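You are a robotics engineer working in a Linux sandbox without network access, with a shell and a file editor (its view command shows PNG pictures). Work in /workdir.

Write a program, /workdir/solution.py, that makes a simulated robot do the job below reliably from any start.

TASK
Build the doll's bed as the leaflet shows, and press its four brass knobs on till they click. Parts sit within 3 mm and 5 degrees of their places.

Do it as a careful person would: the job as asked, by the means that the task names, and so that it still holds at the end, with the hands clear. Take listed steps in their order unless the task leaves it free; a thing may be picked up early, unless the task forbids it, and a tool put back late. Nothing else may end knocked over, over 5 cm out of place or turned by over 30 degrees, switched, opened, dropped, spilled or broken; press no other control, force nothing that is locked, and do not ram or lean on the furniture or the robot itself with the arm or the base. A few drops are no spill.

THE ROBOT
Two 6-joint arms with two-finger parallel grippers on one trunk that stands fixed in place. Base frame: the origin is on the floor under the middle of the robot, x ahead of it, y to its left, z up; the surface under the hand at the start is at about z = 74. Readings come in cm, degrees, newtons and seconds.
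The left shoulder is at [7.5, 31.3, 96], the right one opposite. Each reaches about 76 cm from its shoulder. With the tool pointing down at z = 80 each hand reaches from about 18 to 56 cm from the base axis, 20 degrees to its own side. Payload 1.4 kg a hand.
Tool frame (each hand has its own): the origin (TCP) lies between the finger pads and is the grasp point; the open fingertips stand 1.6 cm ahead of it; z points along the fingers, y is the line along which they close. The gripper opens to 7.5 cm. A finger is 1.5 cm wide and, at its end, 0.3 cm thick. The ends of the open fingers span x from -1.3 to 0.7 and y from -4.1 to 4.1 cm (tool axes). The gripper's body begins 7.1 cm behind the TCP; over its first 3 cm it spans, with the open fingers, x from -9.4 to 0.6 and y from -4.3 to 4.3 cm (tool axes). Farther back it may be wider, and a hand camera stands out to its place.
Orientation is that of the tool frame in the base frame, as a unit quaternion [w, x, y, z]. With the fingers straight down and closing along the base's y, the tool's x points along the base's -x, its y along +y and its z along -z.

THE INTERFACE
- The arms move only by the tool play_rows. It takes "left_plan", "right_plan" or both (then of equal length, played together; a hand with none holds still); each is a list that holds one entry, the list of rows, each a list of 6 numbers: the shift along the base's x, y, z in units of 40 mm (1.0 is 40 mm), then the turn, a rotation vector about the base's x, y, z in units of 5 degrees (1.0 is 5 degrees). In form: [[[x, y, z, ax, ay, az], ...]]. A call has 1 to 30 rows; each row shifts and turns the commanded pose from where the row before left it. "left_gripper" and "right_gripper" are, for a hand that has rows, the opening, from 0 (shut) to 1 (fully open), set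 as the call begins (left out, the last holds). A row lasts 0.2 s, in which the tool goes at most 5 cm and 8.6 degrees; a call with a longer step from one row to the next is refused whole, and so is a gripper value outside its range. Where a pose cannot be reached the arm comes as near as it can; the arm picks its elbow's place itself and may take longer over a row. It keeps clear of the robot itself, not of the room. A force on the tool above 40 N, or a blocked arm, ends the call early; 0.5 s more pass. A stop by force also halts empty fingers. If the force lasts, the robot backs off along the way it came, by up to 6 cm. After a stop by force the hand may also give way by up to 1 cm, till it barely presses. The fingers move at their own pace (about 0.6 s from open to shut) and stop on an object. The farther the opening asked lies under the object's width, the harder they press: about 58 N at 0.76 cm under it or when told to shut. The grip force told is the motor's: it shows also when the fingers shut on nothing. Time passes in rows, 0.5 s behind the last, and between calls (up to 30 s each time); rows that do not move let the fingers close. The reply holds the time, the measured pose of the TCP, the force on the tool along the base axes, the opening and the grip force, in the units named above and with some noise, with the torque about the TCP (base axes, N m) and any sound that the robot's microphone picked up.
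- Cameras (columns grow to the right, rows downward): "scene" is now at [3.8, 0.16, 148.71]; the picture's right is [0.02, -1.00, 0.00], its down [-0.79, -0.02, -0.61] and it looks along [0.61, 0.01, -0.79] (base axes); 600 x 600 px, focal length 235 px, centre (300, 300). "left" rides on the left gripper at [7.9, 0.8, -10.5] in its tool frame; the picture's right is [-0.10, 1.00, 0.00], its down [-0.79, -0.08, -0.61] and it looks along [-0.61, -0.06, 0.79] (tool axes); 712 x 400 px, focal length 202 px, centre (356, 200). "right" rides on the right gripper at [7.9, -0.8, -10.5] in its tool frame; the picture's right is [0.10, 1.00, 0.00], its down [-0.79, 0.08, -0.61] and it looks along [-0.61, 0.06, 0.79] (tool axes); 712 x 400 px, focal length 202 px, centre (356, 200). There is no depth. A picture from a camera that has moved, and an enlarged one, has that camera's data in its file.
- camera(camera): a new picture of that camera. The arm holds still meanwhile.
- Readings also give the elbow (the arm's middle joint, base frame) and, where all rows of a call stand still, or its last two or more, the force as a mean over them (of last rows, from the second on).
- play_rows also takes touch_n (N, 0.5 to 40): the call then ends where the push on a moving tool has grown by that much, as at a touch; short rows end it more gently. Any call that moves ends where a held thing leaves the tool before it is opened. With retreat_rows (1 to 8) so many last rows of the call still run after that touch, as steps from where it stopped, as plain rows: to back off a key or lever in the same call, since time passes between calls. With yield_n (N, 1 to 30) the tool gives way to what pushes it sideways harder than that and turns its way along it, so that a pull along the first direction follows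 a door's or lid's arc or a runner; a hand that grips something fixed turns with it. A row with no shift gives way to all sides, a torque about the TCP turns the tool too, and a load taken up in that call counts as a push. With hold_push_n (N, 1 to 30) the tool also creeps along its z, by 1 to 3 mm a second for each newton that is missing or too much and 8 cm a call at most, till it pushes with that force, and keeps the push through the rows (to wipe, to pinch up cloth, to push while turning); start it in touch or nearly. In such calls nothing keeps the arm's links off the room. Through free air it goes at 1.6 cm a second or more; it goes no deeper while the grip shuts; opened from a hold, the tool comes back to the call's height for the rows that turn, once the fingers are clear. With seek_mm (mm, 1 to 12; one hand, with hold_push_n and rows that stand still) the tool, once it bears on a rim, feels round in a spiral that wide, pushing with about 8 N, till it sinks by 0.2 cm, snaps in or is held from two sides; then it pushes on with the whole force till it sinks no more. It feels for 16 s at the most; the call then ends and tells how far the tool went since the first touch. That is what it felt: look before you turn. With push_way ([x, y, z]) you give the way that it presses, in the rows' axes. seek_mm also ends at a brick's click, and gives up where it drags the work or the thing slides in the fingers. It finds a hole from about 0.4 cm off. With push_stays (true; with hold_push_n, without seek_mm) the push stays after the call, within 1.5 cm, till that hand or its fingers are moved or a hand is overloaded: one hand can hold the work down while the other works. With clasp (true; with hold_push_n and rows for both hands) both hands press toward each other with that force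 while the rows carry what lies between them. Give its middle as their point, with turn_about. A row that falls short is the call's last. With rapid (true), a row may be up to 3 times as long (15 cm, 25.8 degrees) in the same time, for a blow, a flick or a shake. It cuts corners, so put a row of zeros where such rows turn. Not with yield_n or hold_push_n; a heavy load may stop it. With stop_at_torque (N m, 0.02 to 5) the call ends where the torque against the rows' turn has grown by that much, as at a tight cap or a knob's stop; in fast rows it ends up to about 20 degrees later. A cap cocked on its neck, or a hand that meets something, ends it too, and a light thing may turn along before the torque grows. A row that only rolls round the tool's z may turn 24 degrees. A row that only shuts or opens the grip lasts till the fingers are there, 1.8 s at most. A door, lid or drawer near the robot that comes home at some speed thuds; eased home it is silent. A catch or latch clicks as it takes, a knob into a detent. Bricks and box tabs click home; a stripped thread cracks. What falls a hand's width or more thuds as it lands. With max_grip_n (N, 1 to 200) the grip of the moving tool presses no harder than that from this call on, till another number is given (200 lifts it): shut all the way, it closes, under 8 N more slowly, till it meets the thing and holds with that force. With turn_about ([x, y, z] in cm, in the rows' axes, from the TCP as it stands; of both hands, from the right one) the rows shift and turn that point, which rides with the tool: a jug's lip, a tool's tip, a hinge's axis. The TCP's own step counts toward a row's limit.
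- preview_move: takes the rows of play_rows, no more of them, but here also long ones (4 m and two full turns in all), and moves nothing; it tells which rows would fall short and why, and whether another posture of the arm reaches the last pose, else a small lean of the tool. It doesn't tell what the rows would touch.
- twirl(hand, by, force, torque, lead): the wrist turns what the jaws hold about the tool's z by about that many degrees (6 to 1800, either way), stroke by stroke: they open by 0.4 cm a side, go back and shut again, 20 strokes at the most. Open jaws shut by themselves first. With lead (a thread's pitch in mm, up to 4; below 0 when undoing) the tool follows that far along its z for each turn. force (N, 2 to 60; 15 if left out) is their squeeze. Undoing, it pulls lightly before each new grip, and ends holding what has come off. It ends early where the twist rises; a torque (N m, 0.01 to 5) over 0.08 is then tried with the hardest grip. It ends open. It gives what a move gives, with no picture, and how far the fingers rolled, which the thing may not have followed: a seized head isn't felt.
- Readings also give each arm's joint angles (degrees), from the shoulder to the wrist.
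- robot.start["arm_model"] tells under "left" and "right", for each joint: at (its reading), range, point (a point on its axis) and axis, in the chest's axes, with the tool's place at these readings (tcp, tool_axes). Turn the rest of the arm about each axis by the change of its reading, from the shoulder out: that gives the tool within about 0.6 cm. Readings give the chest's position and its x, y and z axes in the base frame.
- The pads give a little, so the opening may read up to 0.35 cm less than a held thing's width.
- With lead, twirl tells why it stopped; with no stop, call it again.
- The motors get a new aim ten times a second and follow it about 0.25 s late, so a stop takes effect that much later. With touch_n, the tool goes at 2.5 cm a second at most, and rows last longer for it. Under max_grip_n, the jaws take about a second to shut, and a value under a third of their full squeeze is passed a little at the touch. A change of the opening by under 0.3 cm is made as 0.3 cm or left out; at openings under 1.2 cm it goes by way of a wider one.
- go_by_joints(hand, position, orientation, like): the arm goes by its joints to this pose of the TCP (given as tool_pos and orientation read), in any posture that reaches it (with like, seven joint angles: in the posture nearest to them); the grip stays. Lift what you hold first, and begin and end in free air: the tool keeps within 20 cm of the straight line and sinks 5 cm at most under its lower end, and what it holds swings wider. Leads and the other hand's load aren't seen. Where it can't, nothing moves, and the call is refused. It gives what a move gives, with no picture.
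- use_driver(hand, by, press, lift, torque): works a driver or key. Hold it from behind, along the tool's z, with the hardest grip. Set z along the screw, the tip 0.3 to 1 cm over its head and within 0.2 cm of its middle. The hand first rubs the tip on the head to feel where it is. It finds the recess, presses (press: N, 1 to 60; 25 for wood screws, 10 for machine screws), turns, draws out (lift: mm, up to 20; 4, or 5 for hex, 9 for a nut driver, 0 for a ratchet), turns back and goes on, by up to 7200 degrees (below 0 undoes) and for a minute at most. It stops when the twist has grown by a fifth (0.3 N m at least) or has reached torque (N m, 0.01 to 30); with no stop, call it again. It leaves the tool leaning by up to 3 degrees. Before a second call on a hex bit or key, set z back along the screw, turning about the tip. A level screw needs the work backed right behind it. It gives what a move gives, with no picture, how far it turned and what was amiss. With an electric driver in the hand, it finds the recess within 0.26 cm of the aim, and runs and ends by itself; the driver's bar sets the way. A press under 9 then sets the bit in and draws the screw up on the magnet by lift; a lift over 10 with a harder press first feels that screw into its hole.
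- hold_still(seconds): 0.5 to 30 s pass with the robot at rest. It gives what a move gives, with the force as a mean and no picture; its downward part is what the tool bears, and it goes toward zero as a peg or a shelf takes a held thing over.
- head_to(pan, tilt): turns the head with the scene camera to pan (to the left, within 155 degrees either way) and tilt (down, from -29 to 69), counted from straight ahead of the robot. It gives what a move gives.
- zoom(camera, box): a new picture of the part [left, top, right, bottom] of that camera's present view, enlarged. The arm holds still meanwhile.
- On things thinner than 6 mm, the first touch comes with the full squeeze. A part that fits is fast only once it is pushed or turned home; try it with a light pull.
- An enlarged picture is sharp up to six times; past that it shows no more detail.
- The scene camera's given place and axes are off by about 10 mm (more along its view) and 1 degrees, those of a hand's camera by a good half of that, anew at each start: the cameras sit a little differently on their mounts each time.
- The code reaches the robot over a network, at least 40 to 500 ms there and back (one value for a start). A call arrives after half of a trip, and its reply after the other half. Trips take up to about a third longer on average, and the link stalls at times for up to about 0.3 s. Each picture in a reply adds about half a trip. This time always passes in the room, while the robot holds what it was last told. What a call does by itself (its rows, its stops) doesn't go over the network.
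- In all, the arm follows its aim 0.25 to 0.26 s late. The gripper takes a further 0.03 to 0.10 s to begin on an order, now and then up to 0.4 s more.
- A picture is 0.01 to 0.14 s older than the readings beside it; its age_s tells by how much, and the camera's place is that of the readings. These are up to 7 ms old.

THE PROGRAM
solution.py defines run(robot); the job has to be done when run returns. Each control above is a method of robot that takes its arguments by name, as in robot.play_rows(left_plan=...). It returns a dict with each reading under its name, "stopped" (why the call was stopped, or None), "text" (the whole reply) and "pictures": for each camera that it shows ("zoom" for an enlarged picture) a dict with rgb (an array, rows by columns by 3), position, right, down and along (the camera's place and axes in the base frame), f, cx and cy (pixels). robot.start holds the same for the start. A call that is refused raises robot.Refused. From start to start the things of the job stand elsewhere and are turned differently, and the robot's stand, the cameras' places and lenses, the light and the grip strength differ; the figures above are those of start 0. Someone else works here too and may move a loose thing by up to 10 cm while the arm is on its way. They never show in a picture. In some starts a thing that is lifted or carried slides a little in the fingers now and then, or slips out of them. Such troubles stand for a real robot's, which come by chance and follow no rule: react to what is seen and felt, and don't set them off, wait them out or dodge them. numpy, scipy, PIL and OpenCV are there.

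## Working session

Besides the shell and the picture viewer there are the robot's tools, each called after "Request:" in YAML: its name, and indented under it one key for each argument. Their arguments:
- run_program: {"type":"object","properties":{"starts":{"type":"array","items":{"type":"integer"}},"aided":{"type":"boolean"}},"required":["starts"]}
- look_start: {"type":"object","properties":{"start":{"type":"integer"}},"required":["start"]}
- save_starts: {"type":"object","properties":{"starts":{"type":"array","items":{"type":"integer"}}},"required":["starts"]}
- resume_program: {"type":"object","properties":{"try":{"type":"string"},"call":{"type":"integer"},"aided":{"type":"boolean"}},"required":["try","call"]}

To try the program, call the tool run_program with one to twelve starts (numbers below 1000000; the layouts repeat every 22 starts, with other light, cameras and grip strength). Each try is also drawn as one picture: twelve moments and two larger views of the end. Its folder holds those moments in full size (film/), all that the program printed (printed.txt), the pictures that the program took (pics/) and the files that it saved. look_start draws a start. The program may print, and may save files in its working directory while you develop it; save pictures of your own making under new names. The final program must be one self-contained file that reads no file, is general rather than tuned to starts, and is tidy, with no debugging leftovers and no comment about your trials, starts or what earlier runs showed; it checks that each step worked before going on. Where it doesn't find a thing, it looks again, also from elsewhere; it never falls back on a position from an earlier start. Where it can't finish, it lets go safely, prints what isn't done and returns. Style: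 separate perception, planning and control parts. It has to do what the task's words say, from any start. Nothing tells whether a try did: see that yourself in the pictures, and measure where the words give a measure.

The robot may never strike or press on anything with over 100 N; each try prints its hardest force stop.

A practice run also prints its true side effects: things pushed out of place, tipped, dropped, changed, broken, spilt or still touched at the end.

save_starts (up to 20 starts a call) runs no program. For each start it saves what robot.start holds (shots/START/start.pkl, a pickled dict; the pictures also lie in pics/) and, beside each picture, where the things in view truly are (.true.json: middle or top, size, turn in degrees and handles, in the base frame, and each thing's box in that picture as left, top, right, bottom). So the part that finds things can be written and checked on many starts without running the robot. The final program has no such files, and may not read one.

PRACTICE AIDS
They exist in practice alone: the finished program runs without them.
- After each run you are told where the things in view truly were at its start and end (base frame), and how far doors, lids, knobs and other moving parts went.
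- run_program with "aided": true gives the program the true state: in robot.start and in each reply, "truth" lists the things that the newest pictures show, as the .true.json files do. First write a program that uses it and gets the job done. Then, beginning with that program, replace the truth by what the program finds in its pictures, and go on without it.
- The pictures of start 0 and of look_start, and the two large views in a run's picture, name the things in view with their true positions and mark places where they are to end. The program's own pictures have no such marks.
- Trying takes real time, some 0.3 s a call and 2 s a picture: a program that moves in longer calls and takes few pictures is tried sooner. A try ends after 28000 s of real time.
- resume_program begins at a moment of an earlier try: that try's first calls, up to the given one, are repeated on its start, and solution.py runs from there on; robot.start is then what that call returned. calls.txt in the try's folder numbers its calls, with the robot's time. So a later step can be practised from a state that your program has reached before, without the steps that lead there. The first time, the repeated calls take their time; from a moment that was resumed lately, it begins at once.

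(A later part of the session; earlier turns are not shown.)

```bash
cd /workdir; cat src/i_hand.py
```

```text
# ======================================================================================
# Control: what a hand does with a part
# ======================================================================================

JOINT_SETS = np.array(list(itertools.product((False, True), repeat=6))[1:])


def best_nudge(rows, miss):
    """The step of the fewest and steadiest joints that takes away a miss (in tolerances)."""
    def trial(used):
        own, step = rows[:, used], np.zeros(6)
        step[used] = np.linalg.solve(own.T @ own + 0.15 * np.eye(used.sum()), own.T @ miss)
        left = miss - rows @ step
        scatter = np.sum((own * Drive.SCATTER[used]) ** 2)
        return left @ left + scatter + 0.15 * step @ step + 100 * max(0, np.abs(left).max() - 0.7), step

    return min(map(trial, JOINT_SETS), key=first)[1]


class Hand:
    GATE, BITE, DROP = 0.4, 0.45, 0.17
    IN_GRIP = freedom((0.35, 0.06, 0.35), (0.8, 4, 0.8))
    BALL_IN_GRIP = freedom((0.25, 0.06, 0.25), 6)
    PRESS_STEPS = (12, 18, 24, 30, 35, 40, 46, 52)

    def __init__(self, world, planner, arm):
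        self.world, self.planner, self.arm, self.drive = world, planner, arm, arm.drive
        self.load, self.grasp = None, None

    # ---- moving -----------------------------------------------------------------------

    def _checked(self, stopped):
        """Takes in what a move did, and notices a lost part or a stop."""
        self.world.update()
        if self.load is not None and self.arm.opening < self.grasp.width - 0.45:
            part, self.load = self.load, None
            self.world.forget(part)
            raise Setback(f"the {part.kind} left the fingers")
        if stopped:
            raise Setback(f"the arm stopped: {stopped}")

    def _joints_for(self, pose):
        q = self.arm.calibration.solve(pose.p, pose.R)
        if self.arm.linkage.room(q) < 0.5:
            raise Setback("a pose is out of reach")
        return q

    def travel(self, goal, opening=None):
        """Goes round everything to these joint angles."""
        widest = max(opening or 0, self.arm.opening)
        route = self.arm.linkage.room(goal) > 0.5 and self.planner.route(self.arm, goal, widest, self.load)
        if not route:
            raise Setback("no way is clear")
        self._checked(self.drive.travel(route, opening))

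    def go_near(self, pose, opening=None):
        self.travel(self.planner.vantage(self.arm, pose, opening or self.arm.opening, self.load), opening)

    def glide(self, *poses, speed=1.1, opening=None):
        """Takes the tool along straight lines through these poses, by `speed` cm a row."""
        path = []
        for a, b in zip((self.arm.tool.pose, *poses), poses):
            shift, turn = a.gap_to(b)
            path += [self._joints_for(a.toward(b, share)) for share in eased(max(shift, turn / 4) / speed)]
        self._checked(self.drive.follow(path, opening))

    def rise(self, height):
        """Goes straight up, as far as the arm reaches."""
        tool = self.arm.tool.pose
        within = [pose for pose in (tool.shifted(EZ * height * share) for share in (1, 0.8, 0.6, 0.4))
                  if self.arm.linkage.room(self.arm.calibration.solve(pose.p, pose.R)) > 0.5]
        if within:
            self.glide(within[0])

    def rest(self):
        if np.abs(self.arm.q - rest_joints(self.arm)).max() > 5:
            self.travel(rest_joints(self.arm))

    def keep_watch(self, slot):
        """Turns the hand's camera on a joint that the other hand is about to fill."""
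        q = self.planner.lookout(self.arm, slot)
        route = q is not None and self.planner.route(self.arm, q, FULL_OPENING)
        if route:
            self._checked(self.drive.travel(route, FULL_OPENING))
            self.world.look(self.arm)

    def _motion(self, points):
        """How points that ride on the tool move for a degree of each joint."""
        J = self.arm.linkage.jacobian(self.arm.q + self.arm.calibration.error(self.arm.q))
        return J[:3].T + cross(J[3:].T[None], (points - self.arm.tool.pose.p)[:, None])

    def _miss(self, body, goal, keys, above=0.0):
        """How the joints move key points, and how far those are off, in tolerances.

        A body that is to wait `above` its goal has to be where the shoulder alone would take it there.
        """
        points = body.pose(keys[:, :3])
        motion, miss = self._motion(points), goal(keys[:, :3]) - points
        if above:
            slant = motion[:, 1] / motion[:, 1, 2:] - EZ
            miss = miss - slant * miss[:, 2:] + EZ * above
            motion = motion - slant[:, None] * motion[..., 2:]
        rows = np.swapaxes(motion @ goal.R / keys[:, None, 3:], 1, 2).reshape(-1, 6)
        return rows, (miss @ goal.R / keys[:, 3:]).ravel()

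    def error(self, body, goal, keys, above=0.0):
        return np.abs(self._miss(body, goal, keys, above)[1]).max()

    def steer(self, body, goal, keys, above=0.0, slack=1.0, tries=8):
        """Nudges the joints till a body is at its goal; returns how many nudges that took."""
        errors = []
        for count in range(tries):
            rows, miss = self._miss(body, goal, keys, above)
            errors.append(np.abs(miss).max() / slack)
            caught = count > 2 and min(errors[-3:]) > max(2.5, 0.8 * errors[-4])
            if caught or errors[-1] <= 1 + 0.04 * count:
                return count
            self._checked(self.drive.follow([self.arm.q + best_nudge(rows / slack, miss / slack)]))
        return tries

    def _dip(self, body, level):
        """Takes a body's origin to a level by the shoulder alone, the steadiest way up or down."""
        sign = np.sign(level - body.pose.p[2])
        for count in range(4):
            way = level - body.pose.p[2]
            if way * sign < 0.12:
                break
            step = (way + sign * 0.2 * count) / self._motion(body.pose.p[None])[0, 1, 2]
            path = [self.arm.q + (0, step * share, 0, 0, 0, 0) for share in (0.5, 1)]
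            self._checked(self.drive.follow(path, adapt=False))

    def _roomiest(self, poses, width, obstacles):
        """The opening that leaves the fingers most room about a part of this width, and that room."""
        q = np.array([self.arm.calibration.solve(pose.p, pose.R) for pose in poses])
        openings = width + np.array([0.9, 1.2, 1.6, 2.1, 2.8])
        gaps = [min(np.nan_to_num(self.planner.clearance(self.arm, q, opening, obstacles, floor=False)).min(),
                    (opening - width) / 2) for opening in openings]
        return openings[np.argmax(gaps)], max(gaps)

    # ---- taking -----------------------------------------------------------------------

    def _approach(self, part, pick, span, lift):
        """Comes down till the open fingers stand about a part; where room is short, by stages."""
        poses = [pick.shifted(EZ * lift * share) for share in (0, 0.3, 0.6)]
        board = [self.world.board] * bool(part.corners()[:, 2].min() < self.world.BOARD_LEVEL - 0.5)
        opening, room = self._roomiest(poses, span, self.planner.obstacles(part) + board)
        if room < 0.05:
            raise Setback(f"the fingers have no room about the {part.kind}")
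        stages = [min(lift, 3.2), 1.4] if room < 0.7 else []
        self.glide(pick.shifted(EZ * (lift - 0.6)), pick.shifted(EZ * (stages + [0])[0]), opening=opening)
        for height, below in zip(stages, stages[1:] + [0]):
            self.steer(self.arm.tool, pick.shifted(EZ * height), FINGER_KEYS, slack=1.2, tries=3)
            self.glide(pick.shifted(EZ * below), speed=0.6)
        self.steer(self.arm.tool, pick, FINGER_KEYS, tries=6)
        if self.error(self.arm.tool, pick, FINGER_KEYS) > 2.5:
            self.rise(lift)
            raise Setback(f"something keeps the fingers from the {part.kind}")

    def _close_on(self, part, grasp, pick):
        self._checked(self.drive.grip(0))
        if not -0.4 < self.arm.opening - grasp.width < 0.35 and not (grasp.rough and self.arm.opening > 1):
            self._checked(self.drive.grip(grasp.span + 1.2))
            self.rise(self.planner.LIFT)
            raise Setback(f"the fingers didn't get the {part.kind}")
        off = self.arm.tool.pose.twist_to(pick).reshape(2, 3) @ self.arm.tool.pose.R
        part.parent, part.local = self.arm.tool, Pose(off[0] * (1, 0, 1), rot_vec(off[1] * EY)) @ grasp.local.inv
        part.doubt = self.BALL_IN_GRIP if part.kind == "knob" else self.IN_GRIP
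        self.load, self.grasp = part, Grasp(grasp.local, min(grasp.width, self.arm.opening + 0.05), 0)

    def take(self, carry):
        part, grasp, lift = carry.part, carry.grasp, self.planner.LIFT
        expected = part.pose
        self.go_near(carry.pick.shifted(EZ * lift), grasp.span + 2)
        if not self.world.inspect(part, self.arm):
            raise Setback(f"the {part.kind} isn't where it was")
        found = nearest_twin(part.kind, part.pose, expected)
        shift, turn = expected.gap_to(found)
        if shift > 2 or turn > 15:
            raise Setback(f"the {part.kind} lies otherwise than thought")
        pick = found @ expected.inv @ carry.pick
        self._approach(part, pick, grasp.span, lift)
        self._close_on(part, grasp, pick)
        self.rise(lift)

    def _reach_for(self, carry):
        """Brings the open fingers about a part of the bed; returns the tool's pose for it."""
        part, expected, lift = carry.part, carry.part.pose, self.planner.LOW_LIFT
        self.go_near(carry.pick.shifted(EZ * lift), carry.grasp.width + 2.4)
        if self.world.study(self.arm, part.corners()).quality(part) < self.world.POOR:
            if part.kind == "knob":
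                self.world.forget(part)
            raise Setback(f"the {part.kind} isn't where it was put")
        pick = nearest_twin(part.kind, part.pose, expected) @ expected.inv @ carry.pick
        self._approach(part, pick, carry.grasp.width, lift)
        self.steer(self.arm.tool, pick, FINGER_KEYS, slack=0.6, tries=4)
        return pick

    # ---- putting ----------------------------------------------------------------------

    def _tool_for(self, pose, height=0.0):
        return nearest_twin(self.load.kind, pose, self.load.pose).shifted(EZ * height) @ self.load.local.inv

    def bring(self, carry, height):
        """Carries the held part to some height over where it is to be let go."""
        tool = carry.release.shifted(EZ * height) @ self.load.local.inv
        shift, turn = self.arm.tool.pose.gap_to(tool)
        if norm((tool.p - self.arm.tool.pose.p)[:2]) < 1.5 and turn < 10:
            self.glide(tool)
        else:
            self.go_near(tool)

    def let_go(self, settled, height):
        """Opens the fingers and draws them up; the part is expected to come to rest at a pose."""
        part, tool = self.load, self.arm.tool.pose
        poses = [tool.shifted(EZ * height * share) for share in (0, 0.3, 0.6)]
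        opening, _ = self._roomiest(poses, self.grasp.width, self.planner.obstacles(part))
        self.load = None
        part.place(settled)
        part.doubt = looseness(part.kind, settled, self.world.board) * 0.4
        self._checked(self.drive.grip(opening))
        self.rise(height)

    def set_down(self, carry):
        part, lift = self.load, self.planner.LIFT
        self.bring(carry, lift)
        self.world.look(self.arm, {part: part.doubt})
        goal = self._tool_for(carry.release, 0.2)
        self.glide(goal.shifted(EZ * (lift - 1)), goal)
        self.steer(self.arm.tool, goal, FINGER_KEYS * (1, 1, 1, 2, 3, 1), tries=3)
        self.let_go(carry.settled, lift)

    def _study(self, slot):
        """Looks closely at the held part and its joint."""
        part = self.load
        focus = np.vstack([joint_points(part.kind, pose) for pose in (slot.gates[0], part.pose)])
        for leeway in (1, 3):
            fit = self.world.study(self.arm, focus, {part: part.doubt * leeway})
            if min(fit.quality(body) for body in [part] + [s.part for s in slot.supports]) > self.world.POOR:
                return
        raise Setback(f"the {part.kind} or its joint isn't where it should show")

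    def _gate(self, slot, k):
        return nearest_twin(slot.kind, slot.gates[k], self.load.pose)

    def _line_up(self, slot, k):
        """Brings the held part to wait just over a gate; returns whether a look finds it about there."""
        part, keys, errors = self.load, slot.keys(k), [np.inf]
        lift, above = (EZ * self.DROP, 0) if part.family == "end" else (0, self.GATE)
        for _ in range(4):
            if self.steer(part, self._gate(slot, k).shifted(lift), keys, above):
                self._study(slot)
            errors.append(self.error(part, self._gate(slot, k).shifted(lift), keys, above))
            if errors[-1] < 1.4 or min(errors[-2:]) > 3.5:
                break
        return errors[-1] < 3.5

    def _enter(self, slot, k):
        """Lowers the held part a little way through a gate; returns whether it went in."""
        part = self.load
        self._dip(part, slot.gates[k].p[2] - self.BITE)
        self._study(slot)
        gate = self._gate(slot, k)
        off = (joint_points(part.kind, part.pose) - joint_points(part.kind, gate)) @ gate.R
        if off[:, 2].min() < -0.2 and off[:, 2].max() < -0.1 and np.abs(off[:, :2]).max() < 0.45:
            return True
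        self._dip(part, gate.p[2] + self.GATE)
        self._study(slot)
        return False

    def _insert(self, slot):
        """Takes the held part from over its slot through all its gates; returns whether it went."""
        part = self.load
        clear = max(slot.pose.p[2] + TOP[slot.kind] - slot.gates[0].p[2], 0) + 0.9
        self._study(slot)
        self.glide(self._tool_for(slot.gates[0], clear + 1.0), self._tool_for(slot.gates[0], clear + 0.1))
        self._study(slot)
        self.steer(part, self._gate(slot, 0), slot.keys(0), clear, slack=2.2, tries=4)
        for k in range(len(slot.gates)):
            for _ in range(4):
                if not self._line_up(slot, k):
                    return False
                if part.family == "end" or self._enter(slot, k):
                    break
            else:
                return False
        return True

    def _back_out(self, slot):
        """Lifts the held part clear of its joint; if the bed comes along, puts both back."""
        part, low = self.load, self.arm.tool.pose
        self.rise(max(slot.pose.p[2] + HOVER[part.kind] - part.pose.p[2], 0.5))
        fit = self.world.study(self.arm, joint_points(part.kind, slot.gates[0]), {part: part.doubt * 2})
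        if any(fit.quality(support.part) < self.world.POOR for support in slot.supports):
            self.glide(low)
            self.let_go(part.pose, self.planner.LIFT)
            raise Setback(f"the {part.kind} stuck in its joint")

    def seat(self, slot):
        """Puts the held part in its slot and lets go, or else lifts it clear; returns which."""
        part, inside = self.load, False
        try:
            inside = self._insert(slot)
        finally:
            if self.load is not None and not inside:
                self._back_out(slot)
        if inside:
            height = part.pose.p[2] - slot.pose.p[2]
            if height > 1:
                for level in np.linspace(height, 0.6, int(height / 3) + 2)[1:]:
                    self.glide(self._tool_for(slot.pose, level), speed=0.6)
            self.let_go(nearest_twin(part.kind, slot.pose, part.pose), self.planner.LIFT - 1.5 * (part.kind == "knob"))
        return inside

    # ---- working on the bed -----------------------------------------------------------

    def square(self, carry, slot):
        """Shifts the end in a slot sideways into line, by itself or by its panel."""
        part, end, before = carry.part, slot.part, carry.part.pose
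        self._close_on(part, carry.grasp, self._reach_for(carry))
        part.place(nearest_twin(part.kind, part.pose, before), self.arm.tool)
        keys, height = JOINT_KEYS[end.kind], part.slot.pose.p[2] - slot.pose.p[2]
        try:
            for _ in range(5):
                self._study(part.slot)
                if abs(skew(slot)) < 0.07:
                    break
                play = end.pose.inv(part.pose.p)[0]
                self.steer(part, slot.pose @ Pose((play, 0, height + self.DROP)), keys, tries=4)
                end.local = end.local @ Pose(EX * (end.pose.inv(part.pose.p)[0] - play))
        finally:
            if self.load is not None:
                self.let_go(flat_pose(*part.pose.p[:2], part.slot.pose.p[2], part.pose.yaw), self.planner.LIFT)

    def press(self, carry):
        """Takes a knob that stands on its peg from above and bears down on it till it clicks."""
        self._reach_for(carry)
        self._checked(self.drive.grip(0))
        if abs(self.arm.opening - carry.grasp.width) < 0.4:
            q, clicks = self.arm.q, self.world.link.clicks
            for newtons in self.PRESS_STEPS:
                stopped = self.drive.play([self.drive.idle(q) + self.drive.bearing_down(q, newtons)] * 2)
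                if stopped or self.world.link.clicks > clicks:
                    break
            self.drive.play(np.linspace(self.drive.aim, self.drive.idle(q), 4)[1:])
        self._checked(self.drive.grip(carry.grasp.width + 2))
        self.rise(self.planner.LOW_LIFT + 1)
```

```bash
cd /workdir; cat src/j_job.py src/e_world.py
```

```text
# ======================================================================================
# The job
# ======================================================================================

class Job:
    SETBACKS, TRIES, PRESSES = 7, 24, 3
    SKEW, LAST_SKEW = 0.22, 0.14

    def __init__(self, robot):
        link = Link(robot)
        self.world = World(link, [Drive(link, side) for side in ("left", "right")])
        self.planner = Planner(self.world)
        self.hands = {arm: Hand(self.world, self.planner, arm) for arm in self.world.arms}
        self.cleared, self.presses, self.clicked = collections.Counter(), collections.Counter(), set()

    def rest(self, but=None):
        for arm, hand in self.hands.items():
            if arm is not but:
                hand.rest()

    def hand(self, arm):
        """One arm's hand, with the other arm out of its way."""
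        self.rest(but=arm)
        return self.hands[arm]

    def prepare(self):
        """Finds the board and the parts, and how the arms and their cameras truly stand."""
        world = self.world
        for arm in world.arms:
            arm.drive.anchor(arm.q - (0, 8, 0, 0, 0, 0))
            arm.drive.travel([rest_joints(arm)], FULL_OPENING)
        if not world.first_survey():
            raise Setback("the board isn't in sight")
        for arm in world.arms:
            side = np.sign(arm.linkage.base[1])
            for k, (x, y, z, yaw) in enumerate(((40, side * 10, 102, -side * 30),
                                                (42, np.clip(world.board.pose.p[1], -8, 8) + side * 28, 97, 0))):
                self.hand(arm).travel(arm.calibration.solve(np.array([x, y, z]), leaning(10, yaw)))
                picture = world.link.picture(arm.side)
                if k == 0:
                    arm.fit_camera([world.start_pictures[arm.side], picture])
                view = View(picture, arm.camera)
                world.fit([view])
                world.find_missing(view)
        self.planner.choose_site()
        world.bed.local = self.planner.slots[0].pose.toward(self.planner.slots[1].pose, 0.5)

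    def search(self, kind):
        """Looks for a missing part with each hand from above."""
        world = self.world
        for arm, y, x in itertools.product(world.arms, (30, 8, 52), (40, 28)):
            q = arm.calibration.solve(np.array([x, y * np.sign(arm.linkage.base[1]), 103]), leaning(5))
            if world.missing(kind) and arm.linkage.room(q) > 3 and self.planner.route(arm, q, arm.opening):
                self.hand(arm).travel(q)
                world.find_missing(world.look(arm), every_way=True)

    def take_stock(self):
        """After a setback: empties the hands, draws them back and checks where everything is."""
        for arm, hand in self.hands.items():
            if hand.load is not None:
                hand.set_down(self.planner.put_aside(hand.load, arm))
        self.rest()
        self.world.survey()

    def move(self, carry, slot):
        """Takes a part to a free place, or to its slot while the other hand's camera watches."""
        hand = self.hand(carry.arm)
        hand.take(carry)
        if carry.settled is not None:
            hand.set_down(carry)
            return
        for attempt in range(4 if carry.part.family == "panel" else 3):
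            hand.bring(carry, HOVER[slot.kind])
            for other in self.hands.values():
                if other is not hand and attempt == 0 and slot.kind != "tall end":
                    other.keep_watch(slot)
            if hand.seat(slot):
                break
        else:
            raise Setback(f"the {slot.name} doesn't go in")
        if not self.world.confirm(carry.part, slot, carry.arm):
            raise Setback(f"the {slot.name} isn't in its place")

    def make_room(self, parts):
        """Moves one of these parts out of the bed's way; returns whether it did."""
        for part in parts:
            slot = self.planner.last_slot(part.kind)
            carry = self.cleared[part] < 2 and self.planner.next_carry([part], slot, for_long=True)
            if carry:
                self.cleared[part] += 1
                self.move(carry, slot)
                return True
        return False

    def fill(self, slot):
        """Makes one move toward filling a slot; until the frame stands, parts in its way go first."""
        planner, loose = self.planner, self.world.loose
        blocking = list(filter(planner.in_the_way, loose())) if slot in planner.slots[:4] else []
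        urgent = [part for part in blocking if part.kind == slot.kind]
        carry = planner.next_carry(urgent, slot) or planner.next_carry(loose(slot.kind), slot)
        if self.make_room([part for part in blocking if not (carry and part is carry.part)]):
            return
        if carry is None:
            self.search(slot.kind)
            raise Setback(f"no {slot.kind} was within reach")
        self.move(carry, slot)

    def square(self, slot):
        """Brings the short end back in line with the tall one."""
        panel = [other for other in self.planner.slots if other.kind == "short panel" and other.part]
        held = (panel + [slot])[0]
        carry = self.planner.handle(held.part)
        if carry is None:
            raise Setback(f"the {held.name} can't be reached")
        try:
            self.hand(carry.arm).square(carry, slot)
        finally:
            if held.part is not None and held.part.parent is None:
                self.world.confirm(carry.part, held, carry.arm)

    def press(self, slot):
        carry, clicks = self.planner.handle(slot.part), self.world.link.clicks
        self.presses[slot] += 1
        if carry is None:
            raise Setback(f"the {slot.name} can't be reached from above")
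        try:
            self.hand(carry.arm).press(carry)
        finally:
            if self.world.link.clicks > clicks:
                self.clicked.add(slot)
        self.world.study(carry.arm, slot.part.corners())

    def next_step(self):
        """The first thing that the bed still needs, as a method and a slot; or None."""
        slots = self.planner.slots
        empty = [slot for slot in slots if slot.part is None]
        for slot in slots:
            if slot.kind == "knob" and slot.part and slot not in self.clicked and self.presses[slot] < self.PRESSES:
                return self.press, slot
        if slots[0].part and slots[1].part and abs(skew(slots[1])) > (self.SKEW if empty else self.LAST_SKEW):
            return self.square, slots[1]
        return (self.fill, empty[0]) if empty else None

    def build(self):
        """Builds the bed in the leaflet's order, till it is done or a step has failed too often."""
        self.prepare()
        setbacks, tries, unsure = collections.Counter(), collections.Counter(), False
        while unsure or self.next_step():
            stage = sum(slot.part is not None for slot in self.planner.slots)
            tries[stage] += 1
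            if setbacks[stage] > self.SETBACKS or tries[stage] > self.TRIES:
                return
            try:
                if unsure:
                    self.take_stock()
                else:
                    step, slot = self.next_step()
                    step(slot)
                unsure = False
            except Setback as setback:
                print(f"Setback: {setback}.")
                setbacks[stage] += 1
                unsure = True

    def undone(self):
        """What the bed still lacks, in words."""
        slots = self.planner.slots
        if not slots:
            return ["nothing is built"]
        lacks = [f"the {slot.name} isn't in" for slot in slots if slot.part is None]
        lacks += [f"the {slot.name} hasn't clicked" for slot in slots
                  if slot.kind == "knob" and slot.part and slot not in self.clicked]
        askew = slots[0].part and slots[1].part and abs(skew(slots[1])) > 0.3
        return lacks + ["the bed is askew"] * bool(askew)

    def withdraw(self):
        """Leaves the hands empty and clear of the bed, as far as that can be done."""
        for hand in self.hands.values():
            try:
                if hand.load is not None:
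                    hand.set_down(self.planner.put_aside(hand.load, hand.arm))
                hand.rest()
            except Setback as setback:
                print(f"Setback: {setback}.")


def run(robot):
    job = Job(robot)
    try:
        job.build()
    except Setback as setback:
        print(f"Setback: {setback}.")
    job.withdraw()
    lacks = job.undone()
    print("Not done: " + "; ".join(lacks) + "." if lacks else "The bed is built and all four knobs have clicked.")


# ======================================================================================
# Perception: the model of the world, kept up to date by looks
# ======================================================================================

class ArmModel:
    """Where one arm, its fingers and its camera truly stand."""

    def __init__(self, drive, picture):
        self.drive, self.side, self.linkage = drive, drive.side, drive.linkage
        self.calibration = Calibration(self.linkage)
        self.tool = Frame(self.linkage.pose(drive.q))
        self.camera = Frame(self.tool.pose.inv @ camera_pose(picture), self.tool)
        self.fingers = {s: Frame(Pose(), self.tool, solid) for s, solid in FINGER_SOLIDS.items()}
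        self.links = {k: Frame(Pose(), None, solid) for k, solid in LINK_SCREENS.items()}
        self.bodies = [*self.fingers.values(), *self.links.values(),
                       *(Frame(Pose(), self.fingers[s], solid) for s, solid in FINGER_FEET.items()),
                       Frame(Pose(), self.tool, PALM), Frame(Pose(), self.tool, CAMERA_MOUNT)]
        self.update()

    def update(self):
        self.q, self.opening = self.drive.q, self.drive.reading("width")
        places, axes = self.calibration.chain(self.q)
        self.tool.local = Pose(places[-1], axes[-1])
        for k, link in self.links.items():
            link.local = Pose(places[k], axes[k])
        for side, finger in self.fingers.items():
            finger.local = Pose((0, side * self.opening / 2, 0))

    def fit_camera(self, pictures):
        """Finds how the camera sits on the hand from the open fingers in its pictures."""
        views = [View(picture, self.camera) for picture in pictures]
        fit = Fit(views, self.fingers.values(), {self.camera: freedom(0.6, 0.4)}, spacing=5)
        fit.search()
        fit.refine((5, 3, 2))


class World:
    """The board, the parts, the arms and the cameras. Places count from the board as first seen."""

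    BOARD_LEVEL = 74.9
    WORK_AREA = box(-25, 23, -56, 62, -1, 5)
    BED_ROOM = box(-10, 10, -16, 16, 0, 14)
    POOR = 0.35

    def __init__(self, link, drives):
        self.link = link
        self.start_pictures = link.readings["pictures"]
        self.arms = [ArmModel(drive, self.start_pictures[drive.side]) for drive in drives]
        self.scene = Frame(camera_pose(self.start_pictures["scene"]))
        cameras = {"scene": self.scene, **{arm.side: arm.camera for arm in self.arms}}
        self.wide = {name: View(self.start_pictures[name], camera) for name, camera in cameras.items()}
        self.board = Frame(Pose(), None, SOLIDS["board"])
        self.bed = Frame(Pose())
        self.parts, self.holder, self.felt = [], None, {}

    def update(self):
        for arm in self.arms:
            arm.update()

    @property
    def things(self):
        return self.parts + [self.holder] * (self.holder is not None)

    @property
    def screens(self):
        return [body for arm in self.arms for body in arm.bodies]

    def loose(self, kind=None):
        return [part for part in self.parts if part.slot is None and kind in (None, part.kind)]

    def missing(self, kind):
        return COUNTS[kind] - sum(part.kind == kind for part in self.parts)

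    def held(self, body):
        return any(body.rides_on(arm.tool) for arm in self.arms)

    def forget(self, part):
        self.parts.remove(part)
        if part.slot:
            part.slot.part = None

    # ---- pictures ---------------------------------------------------------------------

    def _window(self, name, points, most):
        """The part of a camera's picture that holds these points; None where it is most of it."""
        wide = self.wide[name]
        points = points[wide.shows(points, -60)]
        if not len(points):
            return None
        pixels = np.clip(wide.project(points)[0], 0, wide.size)
        half = max(np.max(np.ptp(pixels, axis=0) / wide.size), 1 / most) * wide.size / 2
        middle = np.clip((pixels.min(0) + pixels.max(0)) / 2, half, wide.size - half)
        return np.r_[middle - half, middle + half] if half[0] < 0.4 * wide.size[0] else None

    def scene_view(self, points):
        return View(self.link.picture("scene", self._window("scene", points, 6)), self.scene)

    def hand_view(self, arm, points=np.zeros((0, 3))):
        self.update()
        return View(self.link.picture(arm.side, self._window(arm.side, points, 3.5)), arm.camera)

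    def overview(self, wide):
        """The whole work area, put together from enlargements of the scene camera."""
        strips = [self.board.pose(box(-25, 23, y, y + 43, -1, 5)) for y in (-57, -19, 19)]
        return mosaic([wide] + [self.link.picture("scene", self._window("scene", strip, 6)) for strip in strips],
                      self.scene)

    # ---- finding ----------------------------------------------------------------------

    def first_survey(self):
        """Finds the board, fits the scene camera to it, and finds the parts."""
        wide = self.link.picture("scene")
        green = green_view(wide, self.scene)
        self.board.local = guess_board(green, self.BOARD_LEVEL)
        free = {self.board: on_table(1.5, 1.5), self.scene: freedom((0, 0, 1.2), 1.0)}
        fit = Fit([green], [Frame(Pose(), self.board, SOLIDS["felt"])], free)
        fit.search()
        fit.refine((4, 3))
        view = self.overview(wide)
        if Fit([view], [self.board], free).refine((8, 5, 3)).quality() < 0.5:
            return False
        self.find_missing(view)
        for end in self.loose("tall end"):
            end.local = nearest_twin(end.kind, end.pose, self.board.pose)
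        free = {thing: thing.doubt for thing in self.things}
        Fit([view], self.things + [self.board], {**free, self.scene: freedom(0.3, 0.2)}, self.screens).refine()
        return True

    def survey(self):
        """Checks everything in an overview, and looks for the parts that aren't where they were."""
        view = self.overview(self.link.picture("scene"))
        self._follow_board(view)
        fit = self.fit([view], {self.bed: on_table(0.6, 2)})
        for part in self._strays(fit, 10) + [part for part in self.parts if part.slot and part.family == "end"
                                             and fit.seen(part) > 40 and fit.quality(part) < 0.3]:
            self.forget(part)
        self.find_missing(view, every_way=True)

    def _follow_board(self, view):
        """If the board has slid, so has what lies on it."""
        self.update()
        before = self.board.pose
        fit = Fit([view], [self.board], {self.board: on_table(0.5, 0.7)}, self.things + self.screens)
        fit.search()
        if fit.refine().quality() < 0.5 or max(before.gap_to(self.board.pose)) < 0.2:
            fit.undo()
        for frame in self.things + [self.bed]:
            if frame.parent is None and floor_at(self.board, *frame.pose.p[:2]) == self.BOARD_LEVEL:
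                frame.local = self.board.pose @ before.inv @ frame.local

    def _strays(self, fit, points):
        """The loose parts that should show in a fit's views but don't."""
        return [part for part in self.loose()
                if part.parent is None and fit.seen(part) >= points and fit.quality(part) < self.POOR]

    def _finder(self, view):
        if view.camera not in self.felt:
            self.felt[view.camera] = felt_colour(view, self.board)
        return Finder(view, self.board, self.things + self.screens, self.felt[view.camera])

    def find_missing(self, view, every_way=False):
        """Looks through one view for the parts whose places aren't known."""
        self.update()
        finder = self._finder(view)
        if not any(map(self.missing, COUNTS)) and self.holder:
            return
        low, high = self.WORK_AREA[0], self.WORK_AREA[-1]
        places = self.board.pose(np.mgrid[low[0]:high[0]:0.55, low[1]:high[1]:0.55, 0:1].reshape(3, -1).T)
        places = places[view.shows(places, -20)][:, :2]
        for usual in (True, False) if every_way else (True,):
            for kind in filter(self.missing, COUNTS):
                rolls = ROLLS[family(kind)][:1] if usual else ROLLS[family(kind)][1:2]
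                if usual or kind != "knob":
                    for part in finder.find(kind, self.missing(kind), places, rolls):
                        part.doubt = looseness(kind, part.pose, self.board) * 0.15
                        self.parts.append(part)
        panels = [part.pose for part in self.loose() if part.family == "panel" and part.pose.tilt < 20]
        if self.holder is None and len(panels) == 2:
            middle = (panels[0].p + panels[1].p) / 2
            self.holder = Part("holder", flat_pose(*middle[:2], self.board.pose.p[2], panels[0].yaw))

    # ---- tracking ---------------------------------------------------------------------

    def fit(self, views, suspects=None):
        """Fits the model to new views, and teaches the arms' calibrations by it.

        `suspects` are frames that may be off by more than usual. The bed keeps its shape
        unless it is one of them.
        """
        self.update()
        suspects = suspects or {}
        for part in self.parts:
            if part.slot and part.family != "end" and not self.held(part):
                part.place(nearest_twin(part.kind, part.slot.pose, part.pose), part.parent)
        arms = [arm for arm in self.arms if any(view.camera is arm.camera for view in views)]
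        things = [thing for thing in self.things if thing in suspects or not self.held(thing) and any(
            view.shows(thing.pose(thing.solid.balls[:, :3])).any() for view in views)]
        free = {thing: thing.doubt for thing in things if thing.slot is None or self.bed in suspects}
        free.update({self.bed: on_table(0.1, 0.3), self.scene: freedom(0.06, 0.04), **suspects})
        free.update({arm.tool: arm.calibration.doubt(arm.q) for arm in arms})
        scene, fit = self.scene.local, Fit(views, things + [self.board], free, self.things + self.screens)
        for arm in arms:
            fit.search_for(arm.tool, [body for body in fit.bodies if not self.held(body)],
                           [view for view in views if view.camera is arm.camera])
        for frame in suspects:
            fit.search_for(frame, [thing for thing in things if thing.rides_on(frame)])
        if fit.refine((7, 4, 3)).quality() < self.POOR:
            fit.undo()
        else:
            for arm in arms:
                slot = fit.slots[arm.tool]
                arm.calibration.learn(arm.q, arm.tool.pose, fit.covariance[slot, slot])
        self.scene.local = scene
        self.update()
        return fit

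    def look(self, arm, suspects=None):
        """Fits the model to a hand's picture, and has a survey settle what doesn't fit."""
        view = self.hand_view(arm)
        if self._strays(self.fit([view], suspects), 30):
            self.survey()
        return view

    def study(self, arm, focus, suspects=None):
        """Looks closely at points of the bed: from the hand, the head, and the other hand if it keeps watch."""
        views = [self.hand_view(arm), self.scene_view(np.vstack([focus, self.bed.pose(self.BED_ROOM)]))]
        for other in self.arms:
            about = (focus[:, None] + box(-1, 1, -1, 1, -1, 1) * (2 if other is arm else 5)).reshape(-1, 3)
            if (self._window(arm.side, about, 3.5) is not None if other is arm
                    else self.wide[other.side].shows(focus, 20).all()):
                views.append(self.hand_view(other, about))
        return self.fit(views, {self.bed: on_table(0.2, 0.6), **(suspects or {})})

    def inspect(self, part, arm):
        """Looks from a hand how a loose part lies; returns whether it is still there."""
        about = part.corners(2.5)
        self.parts.remove(part)
        views = [self.hand_view(arm)]
        self.fit(views)
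        views += [self.hand_view(arm, about)] if part.kind == "knob" else []
        finder = self._finder(views[-1])
        as_known, afresh = finder.weigh(part.kind, part.pose), finder.identify(part.kind, part.pose)
        merit, pose = afresh if afresh[0] > as_known[0] + 0.04 * (part.kind != "knob") else as_known
        if merit < 0.5:
            self.find_missing(views[0])
            return False
        part.local, leeway = pose, looseness(part.kind, pose, self.board)
        views += [self.scene_view(about)] if leeway[2].any() else []
        Fit(views, [part], {part: leeway}, self.things + self.screens, 5).refine((7, 4, 3))
        part.doubt = leeway * 0.15
        self.parts.append(part)
        return True

    def confirm(self, part, slot, arm):
        """Looks whether a part that was let go sits in its slot; if so, it joins the bed."""
        on_end = part.family in ("panel", "knob")
        part.place(part.pose, slot.supports[0].part if on_end else self.bed)
        part.slot = slot.part = None
        tilt = 6 if part.kind == "knob" else np.degrees(0.7 / part.solid.radius)
        leeway = on_table(0.3, 2) if part.family == "end" else freedom((0.15, 0.15, 0.5), (tilt, tilt, tilt / 3))
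        if self.study(arm, part.corners(), {part: leeway}).quality(part) < 0.4:
            self.forget(part)
            return False
        if not slot.holds(part.pose):
            part.place(part.pose)
            return False
        part.place(nearest_twin(part.kind, part.pose, slot.pose), part.parent)
        part.slot, slot.part = slot, part
        part.doubt = on_table(0.1, 0.35) if part.family == "end" else freedom(0.06, np.degrees(0.05 / part.solid.radius))
        return True
```

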